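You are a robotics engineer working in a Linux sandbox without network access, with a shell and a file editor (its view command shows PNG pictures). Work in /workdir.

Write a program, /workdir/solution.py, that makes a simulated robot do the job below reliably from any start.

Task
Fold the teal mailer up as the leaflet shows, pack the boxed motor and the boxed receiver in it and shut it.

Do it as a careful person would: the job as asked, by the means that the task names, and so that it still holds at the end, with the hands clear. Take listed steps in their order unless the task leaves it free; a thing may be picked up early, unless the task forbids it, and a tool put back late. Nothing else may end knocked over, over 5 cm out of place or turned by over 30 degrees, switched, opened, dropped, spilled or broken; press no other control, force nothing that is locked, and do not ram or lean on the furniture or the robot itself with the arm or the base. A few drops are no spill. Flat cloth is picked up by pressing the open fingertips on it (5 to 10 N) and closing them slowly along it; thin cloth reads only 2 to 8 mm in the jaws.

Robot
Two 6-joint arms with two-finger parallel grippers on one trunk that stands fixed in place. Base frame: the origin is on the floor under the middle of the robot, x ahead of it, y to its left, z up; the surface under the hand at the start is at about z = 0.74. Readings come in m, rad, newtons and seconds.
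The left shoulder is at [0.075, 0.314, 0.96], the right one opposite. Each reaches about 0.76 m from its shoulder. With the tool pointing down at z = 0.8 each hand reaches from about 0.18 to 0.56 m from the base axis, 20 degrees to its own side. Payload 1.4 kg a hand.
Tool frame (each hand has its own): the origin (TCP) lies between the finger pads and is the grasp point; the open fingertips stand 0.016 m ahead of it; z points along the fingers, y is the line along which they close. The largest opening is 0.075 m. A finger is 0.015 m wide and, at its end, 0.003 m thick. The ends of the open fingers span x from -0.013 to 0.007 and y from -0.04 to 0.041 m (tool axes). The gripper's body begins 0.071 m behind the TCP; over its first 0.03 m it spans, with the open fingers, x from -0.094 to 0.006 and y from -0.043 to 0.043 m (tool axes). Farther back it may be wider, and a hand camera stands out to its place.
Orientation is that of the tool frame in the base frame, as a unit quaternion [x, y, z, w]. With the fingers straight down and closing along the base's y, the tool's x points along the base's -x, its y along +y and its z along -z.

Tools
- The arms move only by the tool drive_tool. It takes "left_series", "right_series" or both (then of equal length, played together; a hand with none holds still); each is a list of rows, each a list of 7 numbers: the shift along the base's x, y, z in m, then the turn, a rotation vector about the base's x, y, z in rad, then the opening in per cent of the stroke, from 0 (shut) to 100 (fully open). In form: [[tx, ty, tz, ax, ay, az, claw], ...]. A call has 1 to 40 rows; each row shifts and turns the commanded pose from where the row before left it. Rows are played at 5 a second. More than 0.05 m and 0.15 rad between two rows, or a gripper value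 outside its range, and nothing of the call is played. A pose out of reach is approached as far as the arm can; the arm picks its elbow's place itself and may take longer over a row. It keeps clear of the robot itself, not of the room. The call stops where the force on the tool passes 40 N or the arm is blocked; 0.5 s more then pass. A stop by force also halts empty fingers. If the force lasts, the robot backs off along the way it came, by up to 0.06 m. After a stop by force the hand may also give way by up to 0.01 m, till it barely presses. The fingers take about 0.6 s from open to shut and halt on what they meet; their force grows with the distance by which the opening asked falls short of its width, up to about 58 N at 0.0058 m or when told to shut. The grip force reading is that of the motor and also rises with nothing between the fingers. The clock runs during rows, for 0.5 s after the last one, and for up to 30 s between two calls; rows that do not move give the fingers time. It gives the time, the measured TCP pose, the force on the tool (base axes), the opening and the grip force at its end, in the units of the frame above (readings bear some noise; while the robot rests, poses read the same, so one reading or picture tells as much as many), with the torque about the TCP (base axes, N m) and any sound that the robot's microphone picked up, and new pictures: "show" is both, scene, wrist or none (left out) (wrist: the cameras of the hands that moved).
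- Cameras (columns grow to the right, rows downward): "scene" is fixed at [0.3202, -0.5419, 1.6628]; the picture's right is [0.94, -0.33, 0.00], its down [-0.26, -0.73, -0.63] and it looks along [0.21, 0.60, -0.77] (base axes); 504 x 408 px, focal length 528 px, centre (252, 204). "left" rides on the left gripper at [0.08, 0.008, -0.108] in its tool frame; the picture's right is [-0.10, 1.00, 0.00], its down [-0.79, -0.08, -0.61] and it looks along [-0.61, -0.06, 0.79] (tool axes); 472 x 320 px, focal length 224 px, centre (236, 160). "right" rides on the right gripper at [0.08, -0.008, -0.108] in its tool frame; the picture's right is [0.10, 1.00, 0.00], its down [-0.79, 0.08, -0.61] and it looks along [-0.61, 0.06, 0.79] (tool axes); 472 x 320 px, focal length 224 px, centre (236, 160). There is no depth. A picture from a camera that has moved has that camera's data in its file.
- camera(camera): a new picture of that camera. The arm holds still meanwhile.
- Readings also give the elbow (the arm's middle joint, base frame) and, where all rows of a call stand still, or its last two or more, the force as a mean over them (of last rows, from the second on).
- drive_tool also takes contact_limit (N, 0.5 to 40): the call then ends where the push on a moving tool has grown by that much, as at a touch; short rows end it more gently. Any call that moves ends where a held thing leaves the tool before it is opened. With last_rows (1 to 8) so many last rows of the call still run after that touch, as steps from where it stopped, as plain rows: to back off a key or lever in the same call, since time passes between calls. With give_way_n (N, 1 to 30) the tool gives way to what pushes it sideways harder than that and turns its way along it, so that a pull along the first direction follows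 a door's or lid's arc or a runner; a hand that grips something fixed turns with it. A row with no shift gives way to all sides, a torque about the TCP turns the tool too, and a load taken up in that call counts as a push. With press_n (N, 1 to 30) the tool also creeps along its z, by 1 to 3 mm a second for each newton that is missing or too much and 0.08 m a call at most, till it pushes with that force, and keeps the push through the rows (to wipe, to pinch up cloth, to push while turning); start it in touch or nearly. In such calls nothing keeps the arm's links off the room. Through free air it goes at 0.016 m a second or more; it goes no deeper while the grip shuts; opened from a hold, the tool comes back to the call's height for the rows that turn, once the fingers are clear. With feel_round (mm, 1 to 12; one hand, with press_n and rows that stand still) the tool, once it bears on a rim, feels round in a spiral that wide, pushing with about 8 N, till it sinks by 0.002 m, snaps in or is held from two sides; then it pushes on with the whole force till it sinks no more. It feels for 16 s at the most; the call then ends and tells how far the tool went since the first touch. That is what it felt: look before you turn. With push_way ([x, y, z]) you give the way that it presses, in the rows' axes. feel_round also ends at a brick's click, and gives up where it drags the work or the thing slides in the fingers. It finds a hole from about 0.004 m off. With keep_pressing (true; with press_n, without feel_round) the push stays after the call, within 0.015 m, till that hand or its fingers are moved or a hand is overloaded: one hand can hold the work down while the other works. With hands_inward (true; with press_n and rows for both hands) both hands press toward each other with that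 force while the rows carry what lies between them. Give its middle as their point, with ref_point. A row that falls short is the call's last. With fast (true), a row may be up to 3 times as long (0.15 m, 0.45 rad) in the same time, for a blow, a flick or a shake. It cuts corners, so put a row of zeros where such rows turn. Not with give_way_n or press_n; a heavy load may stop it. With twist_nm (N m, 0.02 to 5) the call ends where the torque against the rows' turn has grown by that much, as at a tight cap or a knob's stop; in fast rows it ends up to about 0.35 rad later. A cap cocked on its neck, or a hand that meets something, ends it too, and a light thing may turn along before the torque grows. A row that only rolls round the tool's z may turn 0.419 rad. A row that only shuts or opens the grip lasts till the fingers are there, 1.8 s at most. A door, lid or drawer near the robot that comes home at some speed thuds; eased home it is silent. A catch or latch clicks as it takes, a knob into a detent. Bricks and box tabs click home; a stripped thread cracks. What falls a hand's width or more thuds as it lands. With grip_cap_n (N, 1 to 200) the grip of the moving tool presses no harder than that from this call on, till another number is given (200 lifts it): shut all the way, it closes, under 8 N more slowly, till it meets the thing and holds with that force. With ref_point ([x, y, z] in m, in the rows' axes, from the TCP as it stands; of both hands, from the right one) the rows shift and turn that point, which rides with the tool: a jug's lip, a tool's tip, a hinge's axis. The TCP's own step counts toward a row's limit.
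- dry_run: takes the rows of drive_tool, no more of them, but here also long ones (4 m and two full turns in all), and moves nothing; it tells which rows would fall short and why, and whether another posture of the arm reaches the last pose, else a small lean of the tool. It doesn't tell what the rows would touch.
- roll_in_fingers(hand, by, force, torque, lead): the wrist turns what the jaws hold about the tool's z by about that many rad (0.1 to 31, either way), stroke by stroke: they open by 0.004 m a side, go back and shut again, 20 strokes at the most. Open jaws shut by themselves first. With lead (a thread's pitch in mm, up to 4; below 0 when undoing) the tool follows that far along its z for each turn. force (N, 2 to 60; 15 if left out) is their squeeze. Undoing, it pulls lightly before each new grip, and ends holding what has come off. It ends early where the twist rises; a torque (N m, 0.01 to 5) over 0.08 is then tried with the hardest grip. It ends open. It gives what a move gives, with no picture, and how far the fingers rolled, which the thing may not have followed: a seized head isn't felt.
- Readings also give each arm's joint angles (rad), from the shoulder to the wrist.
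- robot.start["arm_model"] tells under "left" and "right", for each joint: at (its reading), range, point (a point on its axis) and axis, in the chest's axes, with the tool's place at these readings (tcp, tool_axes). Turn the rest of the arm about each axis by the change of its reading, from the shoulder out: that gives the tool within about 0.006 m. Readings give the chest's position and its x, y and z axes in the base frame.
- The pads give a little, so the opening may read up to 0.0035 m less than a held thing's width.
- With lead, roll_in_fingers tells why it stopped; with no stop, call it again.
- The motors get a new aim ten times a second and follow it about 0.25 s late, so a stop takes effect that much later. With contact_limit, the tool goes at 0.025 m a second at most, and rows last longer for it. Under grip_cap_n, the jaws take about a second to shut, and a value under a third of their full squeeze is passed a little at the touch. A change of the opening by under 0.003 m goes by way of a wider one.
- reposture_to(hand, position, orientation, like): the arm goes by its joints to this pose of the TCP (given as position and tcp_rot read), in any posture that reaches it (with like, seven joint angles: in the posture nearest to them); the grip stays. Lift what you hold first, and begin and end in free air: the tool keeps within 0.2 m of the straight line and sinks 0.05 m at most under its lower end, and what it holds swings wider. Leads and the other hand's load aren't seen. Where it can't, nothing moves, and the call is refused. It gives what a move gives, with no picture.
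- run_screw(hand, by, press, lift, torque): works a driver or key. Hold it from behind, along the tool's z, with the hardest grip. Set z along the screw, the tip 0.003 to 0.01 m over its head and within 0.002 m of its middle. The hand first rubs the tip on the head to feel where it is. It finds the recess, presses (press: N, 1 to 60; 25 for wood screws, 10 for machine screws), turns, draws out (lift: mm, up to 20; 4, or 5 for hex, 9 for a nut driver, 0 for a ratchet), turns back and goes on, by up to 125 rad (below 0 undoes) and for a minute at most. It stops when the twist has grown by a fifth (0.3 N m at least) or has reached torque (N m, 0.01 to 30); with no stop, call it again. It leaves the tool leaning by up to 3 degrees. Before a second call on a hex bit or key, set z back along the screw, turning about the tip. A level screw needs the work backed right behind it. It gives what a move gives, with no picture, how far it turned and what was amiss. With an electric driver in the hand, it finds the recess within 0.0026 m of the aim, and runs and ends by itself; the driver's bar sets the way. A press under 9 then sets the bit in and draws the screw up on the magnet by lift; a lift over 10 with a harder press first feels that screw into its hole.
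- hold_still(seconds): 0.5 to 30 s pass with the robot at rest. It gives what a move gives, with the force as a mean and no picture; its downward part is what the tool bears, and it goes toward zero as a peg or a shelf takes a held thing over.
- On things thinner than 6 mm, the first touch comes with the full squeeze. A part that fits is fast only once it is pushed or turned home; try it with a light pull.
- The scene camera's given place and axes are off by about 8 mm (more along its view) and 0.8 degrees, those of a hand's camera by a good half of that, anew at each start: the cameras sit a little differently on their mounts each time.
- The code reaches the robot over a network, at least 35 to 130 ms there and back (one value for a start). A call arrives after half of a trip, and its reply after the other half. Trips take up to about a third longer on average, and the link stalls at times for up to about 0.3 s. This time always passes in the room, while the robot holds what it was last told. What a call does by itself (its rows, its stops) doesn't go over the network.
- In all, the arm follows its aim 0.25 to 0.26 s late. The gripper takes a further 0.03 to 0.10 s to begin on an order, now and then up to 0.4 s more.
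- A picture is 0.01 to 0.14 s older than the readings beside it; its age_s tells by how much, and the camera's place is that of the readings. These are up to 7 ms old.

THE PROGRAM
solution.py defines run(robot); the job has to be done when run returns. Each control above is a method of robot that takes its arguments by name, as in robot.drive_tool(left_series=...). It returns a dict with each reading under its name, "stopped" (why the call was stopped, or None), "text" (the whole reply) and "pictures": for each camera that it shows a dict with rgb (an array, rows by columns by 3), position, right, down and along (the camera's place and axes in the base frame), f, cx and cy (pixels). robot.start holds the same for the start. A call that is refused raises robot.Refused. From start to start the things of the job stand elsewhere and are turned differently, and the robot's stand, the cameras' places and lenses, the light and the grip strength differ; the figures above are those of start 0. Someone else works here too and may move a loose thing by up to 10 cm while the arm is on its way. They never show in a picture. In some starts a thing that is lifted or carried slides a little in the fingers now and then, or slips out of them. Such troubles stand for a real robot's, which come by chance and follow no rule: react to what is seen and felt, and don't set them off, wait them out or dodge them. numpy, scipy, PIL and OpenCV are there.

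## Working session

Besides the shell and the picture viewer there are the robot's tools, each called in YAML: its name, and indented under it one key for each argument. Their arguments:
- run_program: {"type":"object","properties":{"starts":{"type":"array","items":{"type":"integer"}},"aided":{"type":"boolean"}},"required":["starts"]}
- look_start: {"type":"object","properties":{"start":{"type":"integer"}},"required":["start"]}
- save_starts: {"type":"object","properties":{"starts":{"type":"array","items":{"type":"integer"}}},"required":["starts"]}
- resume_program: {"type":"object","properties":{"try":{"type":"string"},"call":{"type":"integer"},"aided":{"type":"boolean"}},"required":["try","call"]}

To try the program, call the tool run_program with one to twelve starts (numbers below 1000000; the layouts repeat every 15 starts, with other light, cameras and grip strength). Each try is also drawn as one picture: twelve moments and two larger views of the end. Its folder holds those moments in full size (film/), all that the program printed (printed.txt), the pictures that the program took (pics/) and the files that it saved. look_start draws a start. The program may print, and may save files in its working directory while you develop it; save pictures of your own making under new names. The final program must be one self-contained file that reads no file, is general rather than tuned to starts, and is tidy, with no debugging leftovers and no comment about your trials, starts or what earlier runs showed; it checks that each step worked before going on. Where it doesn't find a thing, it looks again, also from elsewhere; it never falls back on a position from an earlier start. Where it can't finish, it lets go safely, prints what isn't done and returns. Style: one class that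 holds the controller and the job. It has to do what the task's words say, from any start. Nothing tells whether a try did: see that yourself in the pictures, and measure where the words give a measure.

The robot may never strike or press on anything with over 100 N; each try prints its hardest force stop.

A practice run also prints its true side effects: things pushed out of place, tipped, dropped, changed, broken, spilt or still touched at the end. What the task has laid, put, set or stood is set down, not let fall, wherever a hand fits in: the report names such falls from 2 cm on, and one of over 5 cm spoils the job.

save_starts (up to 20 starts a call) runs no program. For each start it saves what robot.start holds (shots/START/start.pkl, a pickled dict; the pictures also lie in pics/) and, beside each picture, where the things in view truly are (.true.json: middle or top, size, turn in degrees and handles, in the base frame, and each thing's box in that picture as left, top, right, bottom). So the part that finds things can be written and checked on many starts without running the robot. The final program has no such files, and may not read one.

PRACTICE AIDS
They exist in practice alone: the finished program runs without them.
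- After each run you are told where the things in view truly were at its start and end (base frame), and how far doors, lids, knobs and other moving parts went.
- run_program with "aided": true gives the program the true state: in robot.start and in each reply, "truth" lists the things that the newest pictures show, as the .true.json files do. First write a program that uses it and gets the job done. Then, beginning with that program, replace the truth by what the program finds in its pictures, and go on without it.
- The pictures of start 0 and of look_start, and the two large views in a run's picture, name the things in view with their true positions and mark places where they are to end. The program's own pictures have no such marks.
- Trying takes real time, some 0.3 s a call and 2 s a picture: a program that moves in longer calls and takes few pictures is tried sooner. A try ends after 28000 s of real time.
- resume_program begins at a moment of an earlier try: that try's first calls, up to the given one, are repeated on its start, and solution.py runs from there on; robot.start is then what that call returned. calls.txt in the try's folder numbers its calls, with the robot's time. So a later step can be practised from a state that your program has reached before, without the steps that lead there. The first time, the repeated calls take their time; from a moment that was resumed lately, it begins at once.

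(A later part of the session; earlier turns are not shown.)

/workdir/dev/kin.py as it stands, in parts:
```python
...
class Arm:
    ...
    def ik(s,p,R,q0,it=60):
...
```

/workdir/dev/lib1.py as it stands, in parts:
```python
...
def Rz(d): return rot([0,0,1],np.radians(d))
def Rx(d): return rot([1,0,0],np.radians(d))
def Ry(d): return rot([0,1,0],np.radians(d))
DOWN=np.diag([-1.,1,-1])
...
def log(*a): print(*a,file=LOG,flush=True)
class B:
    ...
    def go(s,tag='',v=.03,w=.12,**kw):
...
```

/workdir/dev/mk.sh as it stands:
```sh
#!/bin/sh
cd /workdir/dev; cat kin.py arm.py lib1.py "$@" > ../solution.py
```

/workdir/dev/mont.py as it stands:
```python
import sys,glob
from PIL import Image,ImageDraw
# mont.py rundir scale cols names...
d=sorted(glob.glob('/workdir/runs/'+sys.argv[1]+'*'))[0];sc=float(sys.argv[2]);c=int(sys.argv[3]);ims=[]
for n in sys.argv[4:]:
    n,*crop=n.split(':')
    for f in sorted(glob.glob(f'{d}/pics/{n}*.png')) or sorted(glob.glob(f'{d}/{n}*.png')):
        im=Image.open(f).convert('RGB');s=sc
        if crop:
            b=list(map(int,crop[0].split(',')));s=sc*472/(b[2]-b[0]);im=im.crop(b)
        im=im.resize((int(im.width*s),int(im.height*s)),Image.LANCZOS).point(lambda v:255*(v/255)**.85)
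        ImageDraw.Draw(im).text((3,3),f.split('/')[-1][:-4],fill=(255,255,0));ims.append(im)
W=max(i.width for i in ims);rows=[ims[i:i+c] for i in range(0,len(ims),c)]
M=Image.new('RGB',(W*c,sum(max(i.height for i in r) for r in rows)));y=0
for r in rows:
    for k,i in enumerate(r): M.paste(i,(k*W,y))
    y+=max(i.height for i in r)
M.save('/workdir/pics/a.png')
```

resume_program:
  try: "runs/011_start3"
  call: 33
  aided: true

```text
start 3: the program ran to its end; ended at 122 s after 11 calls; force stops 0; side effects: mb box is still touched; picture: runs/012_start3/film.png
truly, at the start (base frame, m): teal mailer middle [0.452, -0.034, 0.741], turned -96.0 degrees; boxed motor middle [0.39, 0.242, 0.75], turned 45.0 degrees; teal mailer inside top [0.456, -0.034, 0.743], turned -96.0 degrees; boxed receiver middle [0.404, -0.3, 0.748], turned 23.0 degrees; teal mailer right front ear middle [0.371, -0.125, 0.741], turned to -0.0 degrees (shut 90.0, open 0.0); teal mailer right inner wall middle [0.434, -0.208, 0.741], turned to -0.0 degrees (shut 90.0, open 0.0); teal mailer right wall top middle [0.437, -0.177, 0.741], turned to -0.0 degrees (shut 90.0, open 0.0); teal mailer right outer wall middle [0.441, -0.145, 0.741], turned to -0.0 degrees (shut 90.0, open 0.0); teal mailer left front ear middle [0.39, 0.072, 0.741], turned to -0.0 degrees (shut 90.0, open 0.0); teal mailer front wall middle [0.379, -0.026, 0.741], turned to 0.0 degrees (shut 90.0, open 0.0); teal mailer right back ear middle [0.513, -0.139, 0.741], turned to 0.0 degrees (shut 90.0, open 0.0); teal mailer left outer wall middle [0.462, 0.078, 0.741], turned to -0.0 degrees (shut 90.0, open 0.0); teal mailer left wall top middle [0.466, 0.11, 0.741], turned to -0.0 degrees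 (shut 90.0, open 0.0); teal mailer left inner wall middle [0.469, 0.14, 0.741], turned to -0.0 degrees (shut 90.0, open 0.0); teal mailer back wall middle [0.524, -0.041, 0.741], turned to -0.0 degrees (shut 90.0, open 0.0); teal mailer right lid wing middle [0.586, -0.14, 0.741], turned to 0.0 degrees (shut 90.0, open 0.0)
truly, at the end (base frame, m): teal mailer middle [0.457, -0.038, 0.741], turned -96.0 degrees; boxed motor middle [0.39, 0.242, 0.75], turned 45.0 degrees; teal mailer inside top [0.461, -0.039, 0.743], turned -96.0 degrees; boxed receiver middle [0.404, -0.3, 0.748], turned 23.0 degrees; teal mailer right wall top middle [0.447, -0.144, 0.797], turned to -0.1 degrees (shut 90.0, open 0.0); teal mailer right inner wall middle [0.445, -0.158, 0.825], turned to -4.5 degrees (shut 90.0, open 0.0); teal mailer right outer wall middle [0.448, -0.132, 0.768], turned to 67.3 degrees (shut 90.0, open 0.0); teal mailer left outer wall middle [0.468, 0.073, 0.742], turned to 0.1 degrees (shut 90.0, open 0.0); teal mailer front wall middle [0.385, -0.031, 0.742], turned to 0.1 degrees (shut 90.0, open 0.0); teal mailer back wall middle [0.53, -0.046, 0.741], turned to 0.0 degrees (shut 90.0, open 0.0); teal mailer left front ear middle [0.396, 0.067, 0.742], turned to 0.0 degrees (shut 90.0, open 0.0); teal mailer left back ear middle [0.538, 0.053, 0.742], turned to 0.0 degrees (shut 90.0, open 0.0); teal mailer right back ear middle [0.519, -0.144, 0.742], turned to 0.0 degrees (shut 90.0, open 0.0); teal mailer left wall top middle [0.472, 0.105, 0.742], turned to -0.0 degrees (shut 90.0, open 0.0); teal mailer right front ear middle [0.377, -0.13, 0.742], turned to -0.0 degrees (shut 90.0, open 0.0); teal mailer left inner wall middle [0.475, 0.136, 0.742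], turned to -0.0 degrees (shut 90.0, open 0.0)
truly, parts that move: teal mailer right front ear turns from 90 (shut) to 0 (open) degrees: -0 at the start, -0 to -0 on the way, -0 at the end; teal mailer right inner wall turns from 90 (shut) to 0 (open) degrees: -0 at the start, -17.4 to 5.1 on the way, -4.5 at the end; teal mailer right wall top turns from 90 (shut) to 0 (open) degrees: -0 at the start, -11.5 to 5.8 on the way, -0.1 at the end; teal mailer right outer wall turns from 90 (shut) to 0 (open) degrees: -0 at the start, -0 to 134 on the way, 67.3 at the end; teal mailer left front ear turns from 90 (shut) to 0 (open) degrees: -0 at the start, -0 to -0 on the way, 0 at the end; teal mailer front wall turns from 90 (shut) to 0 (open) degrees: 0 at the start, 0 to 0.1 on the way, 0.1 at the end; teal mailer right back ear turns from 90 (shut) to 0 (open) degrees: 0 at the start, 0 to 0 on the way, 0 at the end; teal mailer left outer wall turns from 90 (shut) to 0 (open) degrees: -0 at the start, -0 to 0.1 on the way, 0.1 at the end
```

```bash
cd /workdir/runs/012*; cut -c1-160 log.txt; python3 /workdir/dev/mont.py 012 0.7 5 '0[0-9][0-9]_right'
```

```text
   M [0.457, -0.037, 0.741] -96.0 0 {'riw': -5, 'row': 54}
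1 off r tip=[182.9  14.5  34.4] err=[2.9 4.4 4.4] F=[ 0.5 -0.2  2. ] w=0.0003 
   M [0.457, -0.037, 0.741] -96.0 0 {'riw': -5, 'row': 54}
2 fold r tip=[100.4   9.6  41. ] err=[ 3.1 -0.2 -5.4] F=[ 0.3  4.2 -1.8] w=0.0003 
   M [0.457, -0.038, 0.741] -96.0 0 {'riw': -4, 'row': 71}
3 back r tip=[155.    9.1  37.8] err=[ 0.5 -0.9  0. ] F=[-0.7 -2.  -0.3] w=0.0003 
   M [0.457, -0.038, 0.741] -96.0 0 {'riw': -4, 'row': 54}
4 fold r tip=[87.   9.7 42.2] err=[ 5.1 -0.2 -6.9] F=[ 2.2  1.5 -1.2] w=0.0003 
   M [0.457, -0.038, 0.741] -96.0 0 {'riw': -4, 'row': 93}
5 back r tip=[153.3  10.7  38.3] err=[-1.3  0.8  0.5] F=[-1.3 -0.7 -1.1] w=0.0003 
   M [0.457, -0.038, 0.741] -96.0 0 {'riw': -4, 'row': 54}
6 fold r tip=[74.6  9.1 40.5] err=[ 8.  -0.8 -5.8] F=[ 2.1  3.  -1. ] w=0.0003 
   M [0.457, -0.038, 0.741] -96.0 0 {'riw': -4, 'row': 114}
7 back r tip=[154.4   7.   35.4] err=[-0.2 -2.9 -2.4] F=[-0.2 -2.6  0.3] w=0.0003 
   M [0.457, -0.038, 0.741] -96.0 0 {'riw': -4, 'row': 58}
8 fold r tip=[58.9  9.4 40.3] err=[ 5.8 -0.6  1.8] F=[ 2.3 -3.9  1.9] w=0.0003 
   M [0.457, -0.038, 0.741] -96.0 0 {'riw': -4, 'row': 134}
9 back r tip=[153.5   7.9  34.9] err=[-1.  -2.  -2.9] F=[-0.8 -2.4  0.1] w=0.0003 
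   M [0.457, -0.038, 0.741] -96.0 0 {'riw': -4, 'row': 67}
10 wait r tip=[154.    9.4  35.5] err=[-0.6 -0.6 -2.3] F=[-0.7 -1.2 -0.3] w=0.0003 
   M [0.457, -0.038, 0.741] -96.0 0 {'riw': -4, 'row': 67}
```

View /workdir/pics/a.png

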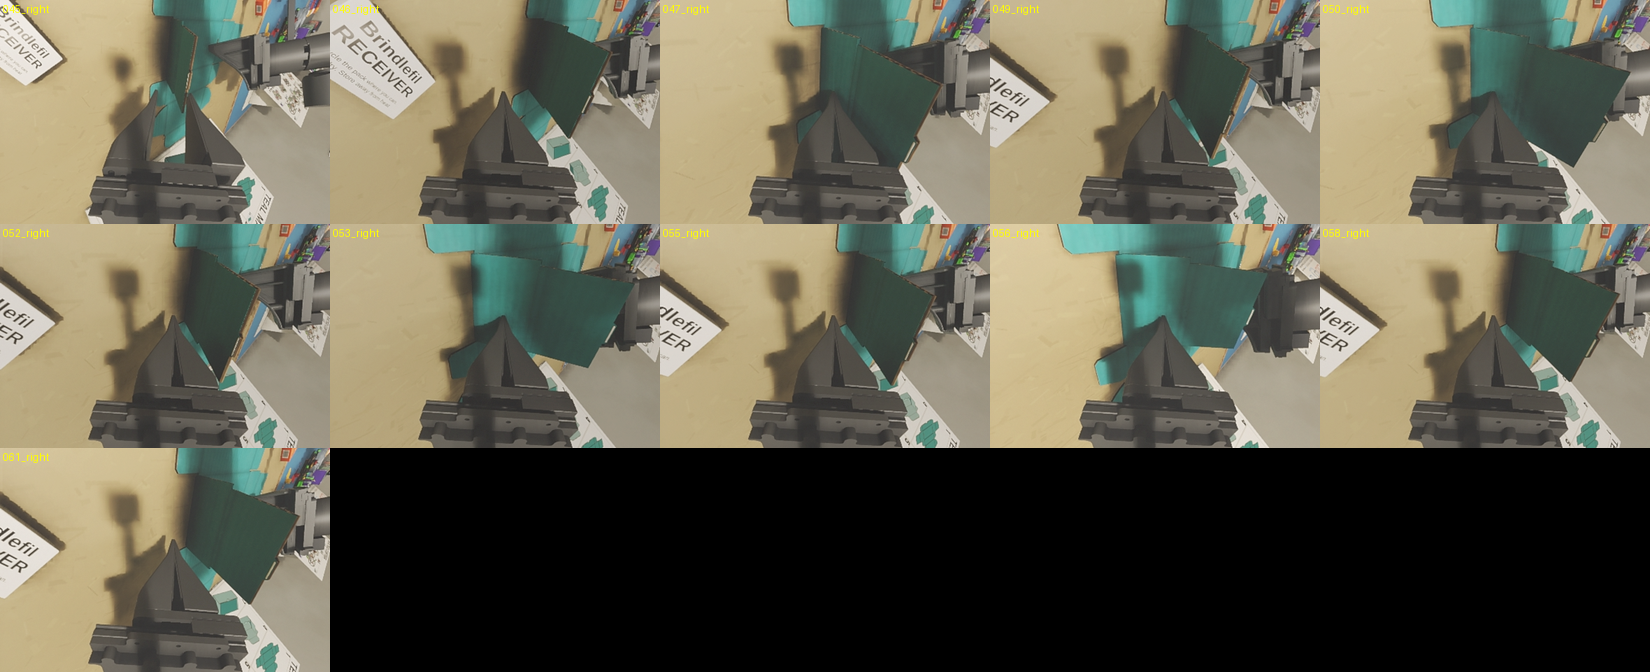

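```bash
cd /workdir/dev
cat > e6.py <<'E'
import pickle,time
def run(robot):
    t0=time.time()
    b=B(robot);W=b.W;rng=np.random.default_rng(int(b.M[0][0]*1e4))
    D=Rz(90)@DOWN
    data=[{k:v for k,v in b.o.items()}]
    def sample(h):
        sg=1 if h=='right' else -1
        while 1:
            p=[sg*rng.uniform(75,160),rng.uniform(-50,40),rng.uniform(35,110)]
            R=Ry(sg*rng.uniform(5,45))@Rx(rng.uniform(-5,30))@Rz(sg*rng.uniform(-15,45))@D
            w=W(p,R,[0,100,40][len(data)%3])
            q,e=b.arm[h].ik(w[0],w[1],[.3*1,.6,1.5,.8,1.57,0])
            if e<1e-4 and (np.minimum(q-b.arm[h].rng[:,0],b.arm[h].rng[:,1]-q)>.15).all() and q[2]<2.5: return w
    b.go('up',left=([.3,.25,.95],DOWN,100),right=([.3,-.25,.95],DOWN,100),show='scene');data.append(dict(b.o))
    for i in range(15):
        b.go('c',left=sample('left'),right=sample('right'),v=.02,w=.1,show='wrist')
        data.append(dict(b.o,cmd=dict(b.cmd)))
    pickle.dump(data,open('calib.pkl','wb'));log('wall',time.time()-t0,b.o['time_s'])
E
./mk.sh e6.py
```

```text
(no output)
```

run_program:
  starts: [3,5,11]
  aided: true

```text
start 3: the program ran to its end; ended at 34 s after 16 calls; force stops 0; side effects: none; picture: runs/013_start3/film.png
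truly, at the start (base frame, m): teal mailer middle [0.452, -0.034, 0.741], turned -96.0 degrees; boxed motor middle [0.39, 0.242, 0.75], turned 45.0 degrees; teal mailer inside top [0.456, -0.034, 0.743], turned -96.0 degrees; boxed receiver middle [0.404, -0.3, 0.748], turned 23.0 degrees; teal mailer right front ear middle [0.371, -0.125, 0.741], turned to -0.0 degrees (shut 90.0, open 0.0); teal mailer right inner wall middle [0.434, -0.208, 0.741], turned to -0.0 degrees (shut 90.0, open 0.0); teal mailer right wall top middle [0.437, -0.177, 0.741], turned to -0.0 degrees (shut 90.0, open 0.0); teal mailer right outer wall middle [0.441, -0.145, 0.741], turned to -0.0 degrees (shut 90.0, open 0.0); teal mailer left front ear middle [0.39, 0.072, 0.741], turned to -0.0 degrees (shut 90.0, open 0.0); teal mailer front wall middle [0.379, -0.026, 0.741], turned to 0.0 degrees (shut 90.0, open 0.0); teal mailer right back ear middle [0.513, -0.139, 0.741], turned to 0.0 degrees (shut 90.0, open 0.0); teal mailer left outer wall middle [0.462, 0.078, 0.741], turned to -0.0 degrees (shut 90.0, open 0.0); teal mailer left wall top middle [0.466, 0.11, 0.741], turned to -0.0 degrees (shut 90.0, open 0.0); teal mailer left inner wall middle [0.469, 0.14, 0.741], turned to -0.0 degrees (shut 90.0, open 0.0); teal mailer back wall middle [0.524, -0.041, 0.741], turned to -0.0 degrees (shut 90.0, open 0.0); teal mailer right lid wing middle [0.586, -0.14, 0.741], turned to 0.0 degrees (shut 90.0, open 0.0)
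truly, at the end (base frame, m): teal mailer middle [0.452, -0.034, 0.741], turned -96.0 degrees; boxed motor middle [0.39, 0.242, 0.75], turned 45.0 degrees; teal mailer inside top [0.456, -0.034, 0.743], turned -96.0 degrees; boxed receiver middle [0.404, -0.3, 0.748], turned 23.0 degrees; teal mailer left outer wall middle [0.462, 0.078, 0.741], turned to -0.0 degrees (shut 90.0, open 0.0); teal mailer left wall top middle [0.466, 0.11, 0.741], turned to -0.0 degrees (shut 90.0, open 0.0); teal mailer right outer wall middle [0.441, -0.145, 0.741], turned to -0.0 degrees (shut 90.0, open 0.0); teal mailer left back ear middle [0.532, 0.058, 0.741], turned to 0.0 degrees (shut 90.0, open 0.0); teal mailer right wall top middle [0.437, -0.177, 0.741], turned to -0.0 degrees (shut 90.0, open 0.0); teal mailer left inner wall middle [0.469, 0.14, 0.741], turned to -0.0 degrees (shut 90.0, open 0.0); teal mailer right inner wall middle [0.434, -0.208, 0.741], turned to -0.0 degrees (shut 90.0, open 0.0); teal mailer left front ear middle [0.39, 0.072, 0.741], turned to -0.0 degrees (shut 90.0, open 0.0); teal mailer right back ear middle [0.513, -0.139, 0.741], turned to 0.0 degrees (shut 90.0, open 0.0); teal mailer right front ear middle [0.371, -0.125, 0.741], turned to -0.0 degrees (shut 90.0, open 0.0); teal mailer back wall middle [0.524, -0.041, 0.741], turned to -0.0 degrees (shut 90.0, open 0.0); teal mailer front wall middle [0.379, -0.026, 0.741], turned to 0.0 degrees (shut 90.0, open 0.0)
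truly, parts that move: teal mailer right front ear turns from 90 (shut) to 0 (open) degrees: -0 at the start, -0 to -0 on the way, -0 at the end; teal mailer right inner wall turns from 90 (shut) to 0 (open) degrees: -0 at the start, -0 to -0 on the way, -0 at the end; teal mailer right wall top turns from 90 (shut) to 0 (open) degrees: -0 at the start, -0 to -0 on the way, -0 at the end; teal mailer right outer wall turns from 90 (shut) to 0 (open) degrees: -0 at the start, -0 to -0 on the way, -0 at the end; teal mailer left front ear turns from 90 (shut) to 0 (open) degrees: -0 at the start, -0 to -0 on the way, -0 at the end; teal mailer front wall turns from 90 (shut) to 0 (open) degrees: 0 at the start, 0 to 0 on the way, 0 at the end; teal mailer right back ear turns from 90 (shut) to 0 (open) degrees: 0 at the start, 0 to 0 on the way, 0 at the end; teal mailer left outer wall turns from 90 (shut) to 0 (open) degrees: -0 at the start, -0 to -0 on the way, -0 at the end

start 5: the program ran to its end; ended at 35 s after 16 calls; force stops 0; side effects: none; picture: runs/013_start5/film.png
truly, at the start (base frame, m): teal mailer middle [0.387, 0.044, 0.741], turned -79.0 degrees; boxed motor middle [0.518, 0.308, 0.75], turned -123.0 degrees; teal mailer inside top [0.391, 0.045, 0.743], turned -79.0 degrees; boxed receiver middle [0.304, -0.157, 0.748], turned 91.0 degrees; pink drone battery middle [0.32, 0.57, 0.753], turned -93.0 degrees; teal mailer right front ear middle [0.336, -0.067, 0.741], turned to -0.0 degrees (shut 90.0, open 0.0); stubby aerial middle [0.318, 0.66, 0.761], turned -90.0 degrees; teal mailer front wall middle [0.316, 0.03, 0.741], turned to 0.0 degrees (shut 90.0, open 0.0); teal mailer right outer wall middle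 [0.408, -0.066, 0.741], turned to -0.0 degrees (shut 90.0, open 0.0); teal mailer right wall top middle [0.414, -0.097, 0.741], turned to -0.0 degrees (shut 90.0, open 0.0); teal mailer right inner wall middle [0.42, -0.128, 0.741], turned to -0.0 degrees (shut 90.0, open 0.0); yellow push-on propeller middle [0.448, 0.558, 0.748], turned -39.0 degrees; purple thumb nut middle [0.318, 0.713, 0.748], turned -90.0 degrees; teal mailer left front ear middle [0.298, 0.128, 0.741], turned to -0.0 degrees (shut 90.0, open 0.0); teal mailer right back ear middle [0.476, -0.04, 0.741], turned to 0.0 degrees (shut 90.0, open 0.0); teal mailer back wall middle [0.459, 0.058, 0.741], turned to -0.0 degrees (shut 90.0, open 0.0)
truly, at the end (base frame, m): teal mailer middle [0.387, 0.044, 0.741], turned -79.0 degrees; boxed motor middle [0.518, 0.308, 0.75], turned -123.0 degrees; teal mailer inside top [0.391, 0.045, 0.743], turned -79.0 degrees; boxed receiver middle [0.304, -0.157, 0.748], turned 91.0 degrees; teal mailer right outer wall middle [0.408, -0.066, 0.741], turned to -0.0 degrees (shut 90.0, open 0.0); teal mailer right wall top middle [0.414, -0.097, 0.741], turned to -0.0 degrees (shut 90.0, open 0.0); teal mailer right front ear middle [0.336, -0.067, 0.741], turned to -0.0 degrees (shut 90.0, open 0.0); teal mailer right inner wall middle [0.42, -0.128, 0.741], turned to -0.0 degrees (shut 90.0, open 0.0); teal mailer left outer wall middle [0.366, 0.154, 0.741], turned to -0.0 degrees (shut 90.0, open 0.0); teal mailer left wall top middle [0.36, 0.185, 0.741], turned to -0.0 degrees (shut 90.0, open 0.0); teal mailer left back ear middle [0.438, 0.155, 0.741], turned to 0.0 degrees (shut 90.0, open 0.0); teal mailer right back ear middle [0.476, -0.04,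 0.741], turned to 0.0 degrees (shut 90.0, open 0.0); teal mailer left inner wall middle [0.354, 0.216, 0.741], turned to -0.0 degrees (shut 90.0, open 0.0); teal mailer left front ear middle [0.298, 0.128, 0.741], turned to -0.0 degrees (shut 90.0, open 0.0); teal mailer front wall middle [0.316, 0.03, 0.741], turned to 0.0 degrees (shut 90.0, open 0.0); teal mailer back wall middle [0.459, 0.058, 0.741], turned to -0.0 degrees (shut 90.0, open 0.0)
truly, parts that move: teal mailer right front ear turns from 90 (shut) to 0 (open) degrees: -0 at the start, -0 to -0 on the way, -0 at the end; teal mailer front wall turns from 90 (shut) to 0 (open) degrees: 0 at the start, 0 to 0 on the way, 0 at the end; teal mailer right outer wall turns from 90 (shut) to 0 (open) degrees: -0 at the start, -0 to -0 on the way, -0 at the end; teal mailer right wall top turns from 90 (shut) to 0 (open) degrees: -0 at the start, -0 to -0 on the way, -0 at the end; teal mailer right inner wall turns from 90 (shut) to 0 (open) degrees: -0 at the start, -0 to -0 on the way, -0 at the end; teal mailer left front ear turns from 90 (shut) to 0 (open) degrees: -0 at the start, -0 to -0 on the way, -0 at the end; teal mailer right back ear turns from 90 (shut) to 0 (open) degrees: 0 at the start, 0 to 0 on the way, 0 at the end; teal mailer back wall turns from 90 (shut) to 0 (open) degrees: -0 at the start, -0 to -0 on the way, -0 at the end

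start 11: the program ran to its end; ended at 34 s after 16 calls; force stops 0; side effects: none; picture: runs/013_start11/film.png
truly, at the start (base frame, m): teal mailer middle [0.485, -0.05, 0.741], turned -88.0 degrees; boxed motor middle [0.521, 0.229, 0.75], turned -107.0 degrees; teal mailer inside top [0.489, -0.05, 0.743], turned -88.0 degrees; boxed receiver middle [0.601, -0.247, 0.748], turned -136.0 degrees; stubby aerial middle [0.418, 0.51, 0.761], turned -90.0 degrees; pink drone battery middle [0.42, 0.42, 0.753], turned -93.0 degrees; red thumb nut middle [0.416, -0.503, 0.747], turned -90.0 degrees; red thumb nut middle [0.416, -0.555, 0.747], turned -90.0 degrees; purple thumb nut middle [0.418, 0.563, 0.748], turned -90.0 degrees; guard post middle [0.49, -0.515, 0.784], turned -90.0 degrees; guard post middle [0.49, -0.56, 0.784], turned -90.0 degrees; brass spacer block middle [0.416, -0.635, 0.746], turned -87.0 degrees; guard post middle [0.49, -0.605, 0.784], turned -90.0 degrees; yellow push-on propeller middle [0.548, 0.408, 0.748], turned -39.0 degrees; red push-on propeller middle [0.548, 0.533, 0.748], turned -70.0 degrees; top plate middle [0.418, 0.725, 0.746], turned -88.0 degrees
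truly, at the end (base frame, m): teal mailer middle [0.485, -0.05, 0.741], turned -88.0 degrees; boxed motor middle [0.521, 0.229, 0.75], turned -107.0 degrees; teal mailer inside top [0.489, -0.05, 0.743], turned -88.0 degrees; boxed receiver middle [0.601, -0.247, 0.748], turned -136.0 degrees; teal mailer left outer wall middle [0.482, 0.062, 0.741], turned to -0.0 degrees (shut 90.0, open 0.0); teal mailer left wall top middle [0.481, 0.094, 0.741], turned to -0.0 degrees (shut 90.0, open 0.0); teal mailer left inner wall middle [0.48, 0.125, 0.741], turned to -0.0 degrees (shut 90.0, open 0.0); teal mailer left back ear middle [0.554, 0.051, 0.741], turned to 0.0 degrees (shut 90.0, open 0.0); teal mailer left front ear middle [0.411, 0.047, 0.741], turned to -0.0 degrees (shut 90.0, open 0.0); teal mailer right wall top middle [0.489, -0.194, 0.741], turned to -0.0 degrees (shut 90.0, open 0.0); teal mailer right inner wall middle [0.49, -0.225, 0.741], turned to -0.0 degrees (shut 90.0, open 0.0); teal mailer right outer wall middle [0.488, -0.162, 0.741], turned to -0.0 degrees (shut 90.0, open 0.0); teal mailer right front ear middle [0.417, -0.151, 0.741], turned to -0.0 degrees (shut 90.0, open 0.0); teal mailer right back ear middle [0.559, -0.147, 0.741], turned to 0.0 degrees (shut 90.0, open 0.0); teal mailer left lid wing middle [0.626, 0.046, 0.741], turned to 0.0 degrees (shut 90.0, open 0.0); teal mailer back wall middle [0.558, -0.048, 0.741], turned to -0.0 degrees (shut 90.0, open 0.0)
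truly, parts that move: teal mailer right front ear turns from 90 (shut) to 0 (open) degrees: -0 at the start, -0 to -0 on the way, -0 at the end; teal mailer right inner wall turns from 90 (shut) to 0 (open) degrees: -0 at the start, -0 to -0 on the way, -0 at the end; teal mailer right wall top turns from 90 (shut) to 0 (open) degrees: -0 at the start, -0 to -0 on the way, -0 at the end; teal mailer right outer wall turns from 90 (shut) to 0 (open) degrees: -0 at the start, -0 to -0 on the way, -0 at the end; teal mailer left inner wall turns from 90 (shut) to 0 (open) degrees: -0 at the start, -0 to -0 on the way, -0 at the end; teal mailer front wall turns from 90 (shut) to 0 (open) degrees: 0 at the start, 0 to 0 on the way, 0 at the end; teal mailer left front ear turns from 90 (shut) to 0 (open) degrees: -0 at the start, -0 to -0 on the way, -0 at the end; teal mailer left wall top turns from 90 (shut) to 0 (open) degrees: -0 at the start, -0 to -0 on the way, -0 at the end
```

```bash
cd /workdir/runs; ls; for r in 013* 014* 015*; do grep -v "^   M" $r/log.txt | grep -v " c [lr] "; done
```

```text
002_start1
003_start3
004_start3
005_start3
006_start3
007_start3
008_start3
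009_start3
010_start3
011_start3
012_start3
013_start11
013_start3
013_start5
1 up l tip=[-307.8 -174.2  197.2] err=[-1.6  0.1  3.2] F=[-0.7  0.5  1.4] w=0.0749 
1 up r tip=[ 194.1 -195.5  194.8] err=[ 0.7 -3.4  0.8] F=[ 0.3 -2.2 -1.5] w=0.0751 
wall 50.28394794464111 33.6
1 up l tip=[-266.8 -179.9  194.2] err=[-0.1  1.   0.2] F=[-0.6  0.6  0.3] w=0.0753 
1 up r tip=[ 229.6 -128.1  192.5] err=[-1.1  0.7 -1.5] F=[-1.6  2.9  1.6] w=0.075 
wall 52.181010246276855 34.1
1 up l tip=[-221.7  -50.3  194.1] err=[-2.9 -4.1  0.1] F=[-1.6 -2.6 -1.3] w=0.0751 
1 up r tip=[ 270.1 -139.8  193.7] err=[-1.9  1.7 -0.3] F=[-0.6  2.   0.7] w=0.0753 
wall 51.58419418334961 34.7grep: 014*/log.txt: No such file or directory
grep: 015*/log.txt: No such file or directory
```

```bash
cd /workdir; ls; ls dev; cat dev/util.py; cat dev/kin.py; cat dev/lib1.py
```

```text
dev
pics
runs
shots
solution.py
start0
arm.py
e1.py
e2.py
e3.py
e4.py
e5.py
e6.py
kin.py
lib0.py
lib1.py
mk.sh
mont.py
util.py
import json,pickle,numpy as np,cv2
def load(i):
    d=pickle.load(open(f'/workdir/shots/{i}/start.pkl','rb'))
    T={}
    for c in ['scene','left','right']:
        for t in json.load(open(f'/workdir/shots/{i}/pics/000_{c}.true.json'))['things']:
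            T[t['name']]=t
    return d,T
def proj(p,P):
    P=np.asarray(P,float)-np.asarray(p['position'])
    z=P@np.asarray(p['along'])
    return np.stack([p['cx']+p['f']*(P@np.asarray(p['right']))/z,p['cy']+p['f']*(P@np.asarray(p['down']))/z],-1)
def rect(p,o,ex,ey,x0,x1,y0,y1,res):
    xs=np.arange(x0,x1,res);ys=np.arange(y1,y0,-res)
    X,Y=np.meshgrid(xs,ys)
    P=np.asarray(o)+X[...,None]*ex+Y[...,None]*ey
    uv=proj(p,P).astype(np.float32)
    return cv2.remap(p['rgb'],uv[...,0]-0.5,uv[...,1]-0.5,cv2.INTER_CUBIC)
def loadpic(path):
    p=json.load(open(path.replace('.png','.json')))
    p={k:(np.array(v) if isinstance(v,list) else v) for k,v in p.items()}
    p['rgb']=cv2.imread(path)[...,::-1].copy()
    return p
def save(path,im): cv2.imwrite(path,np.ascontiguousarray(im[...,::-1]))
import numpy as np
from scipy.spatial.transform import Rotation as Rot
J=[0,1,3,4,5,6]
def rot(axis,a):
    x,y,z=axis;K=np.array([[0,-z,y],[z,0,-x],[-y,x,0]])
    return np.eye(3)+np.sin(a)*K+(1-np.cos(a))*K@K
class Arm:
    def __init__(s,m,chest=(0,0,.96)):
        s.at=np.array(m['at'])[J];s.rng=np.array(m['range'])[J]
        s.pt=np.array(m['point'])[J]+chest;s.ax=np.array(m['axis'])[J];s.ax/=np.linalg.norm(s.ax,axis=1)[:,None]
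        s.tcp=np.array(m['tcp'])+chest;s.R0=Rot.from_matrix(np.array(m['tool_axes']).T).as_matrix()
    def fk(s,q,full=False):
        R=np.eye(3);t=np.zeros(3);P=[];A=[]
        for i in range(6):
            P.append(R@s.pt[i]+t);A.append(R@s.ax[i])
            Ri=rot(s.ax[i],q[i]-s.at[i]);t=t+R@(s.pt[i]-Ri@s.pt[i]);R=R@Ri
        if full: return R@s.tcp+t,R@s.R0,np.array(P),np.array(A)
        return R@s.tcp+t,R@s.R0
    def ik(s,p,R,q0,it=60):
        q=np.array(q0,float)
        for _ in range(it):
            pp,RR,P,A=s.fk(q,True)
            e=np.r_[p-pp,.2*Rot.from_matrix(R@RR.T).as_rotvec()]
            if np.linalg.norm(e)<1e-5:break
            Jm=np.vstack([np.cross(A,pp-P).T,.2*A.T])
            dq=np.linalg.solve(Jm.T@Jm+1e-5*np.eye(6),Jm.T@e)
            q=np.clip(q+dq*min(1,.4/np.abs(dq).max()),s.rng[:,0],s.rng[:,1])
        return q,np.linalg.norm(e)
np.set_printoptions(precision=4,suppress=True,linewidth=170)
H=('left','right')
def tool(z,x):
    z=np.array(z,float);z/=np.linalg.norm(z);x=np.array(x,float);x=x-z*(x@z);x/=np.linalg.norm(x)
    return np.c_[x,np.cross(z,x),z]
def Rz(d): return rot([0,0,1],np.radians(d))
def Rx(d): return rot([1,0,0],np.radians(d))
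def Ry(d): return rot([0,1,0],np.radians(d))
DOWN=np.diag([-1.,1,-1])
LOG=open('log.txt','w')
JL=open('joints.txt','w')
def log(*a): print(*a,file=LOG,flush=True)
class B:
    def __init__(s,robot):
        s.r=robot;s.o=robot.start;s.cmd={};s.g={};s.arm={};s.n=0
        for h in H:
            s.cmd[h]=s.pose(h);s.g[h]=float(np.clip(s.o[h+'_gripper_width']/.075*100,0,100))
            s.arm[h]=Arm(ARM[h])
        s.M=(np.zeros(3),np.eye(3));s.truth(True)
    def truth(s,setM=False):
        T={t['name']:t for t in s.o.get('truth') or []}
        if 'teal mailer' in T:
            t=T['teal mailer']
            if setM: s.M=(np.array([*t['centre'][:2],.74]),Rz(t['yaw']))
            log('   M',t['centre'],t['yaw'],t['tilt'],{''.join(w[0] for w in n.split()[2:]):round(t['now']) for n,t in sorted(T.items()) if 'now' in t and 'teal' in n and abs(t['now'])>.7})
    def pose(s,h): return np.array(s.o[h+'_position']),Rot.from_quat(s.o[h+'_tcp_rot']).as_matrix()
    def W(s,p,R,g,off=(0,0,.016)):
        "tip point p (mm, mailer frame), tool rotation R (mailer frame) -> waypoint"
        Rw=s.M[1]@R
        return (s.M[0]+s.M[1]@np.array(p)/1000-Rw@np.array(off),Rw,g)
    def rep(s,tag,hs):
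        for h in hs:
            p,R=s.pose(h);c,Rc=s.cmd[h]
            tip=s.M[1].T@(p+R[:,2]*.016-s.M[0])*1000
            log(f"{s.n} {tag} {h[0]} tip={tip.round(1)} err={(s.M[1].T@(p-c)*1000).round(1)} F={(s.M[1].T@s.o[h+'_force']).round(1)} w={s.o[h+'_gripper_width']} {s.o['stopped'] or ''}")
            q=np.array(s.o[h+'_joint angles'])[J];qc,_=s.arm[h].ik(c,Rc,q);pp,_,P,A=s.arm[h].fk(q,True)
            tau=np.cross(A,pp-P)@np.array(s.o[h+'_force'])+A@np.array(s.o[h+'_ft_torque'])
            print(h[0],*q,*(qc-q),*tau,file=JL,flush=True)
        ex=[l for l in s.o['text'].split('\n') if not l.startswith(('left_','right_','left joints','right joints','time_s','chest','stops so far'))]
        if ex: log('   ',ex)
        if s.o.get('pictures'): s.truth()
    def rows(s,h,wps,v,w):
        rows=[];p0,R0=s.cmd[h];q=np.array(s.o[h+'_joint angles'])[J];g0=s.g[h]
        for wp in wps:
            p,R,g=wp[:3]
            d=p-p0;rv=Rot.from_matrix(R@R0.T).as_rotvec()
            N=max(1,int(np.ceil(np.linalg.norm(d)/v-1e-6)),int(np.ceil(np.linalg.norm(rv)/w-1e-6)))
            if len(wp)>3: N=wp[3]
            for k in range(1,N+1):
                q,e=s.arm[h].ik(p0+d*k/N,Rot.from_rotvec(rv*k/N).as_matrix()@R0,q)
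                if e>1e-3: log('   UNREACH',h,p0+d*k/N,q,e)
                rows.append([*map(float,d/N),*map(float,rv/N),float(g)])
            p0,R0,g0=p,R,g
        return rows,(p0,R0),g0
    def go(s,tag='',v=.03,w=.12,**kw):
        tg={h:kw.pop(h) for h in H if h in kw}
        a={};c={}
        for h,wps in tg.items():
            a[h],c[h],s.g[h]=s.rows(h,wps if isinstance(wps,list) else [wps],v,w)
        N=max(map(len,a.values()))
        for h in a: a[h]+=[[0]*6+[s.g[h]]]*(N-len(a[h]))
        for i in range(0,N,40):
            k=dict(kw)
            if i+40<N: k.pop('show',None)
            s.o=s.r.drive_tool(**{h+'_series':a[h][i:i+40] for h in a},**k);s.n+=1
        s.cmd.update(c)
        s.rep(tag,tg)
        if s.o['stopped']:
            for h in tg: s.cmd[h]=s.pose(h)
        return s.o
    def dry(s,tag,**tg):
        a={h+'_series':s.rows(h,w if isinstance(w,list) else [w],.03,.12)[0] for h,w in tg.items()}
        o=s.r.dry_run(**a);log('DRY',tag,o['text'] if isinstance(o,dict) else o,[k for k in o])
```

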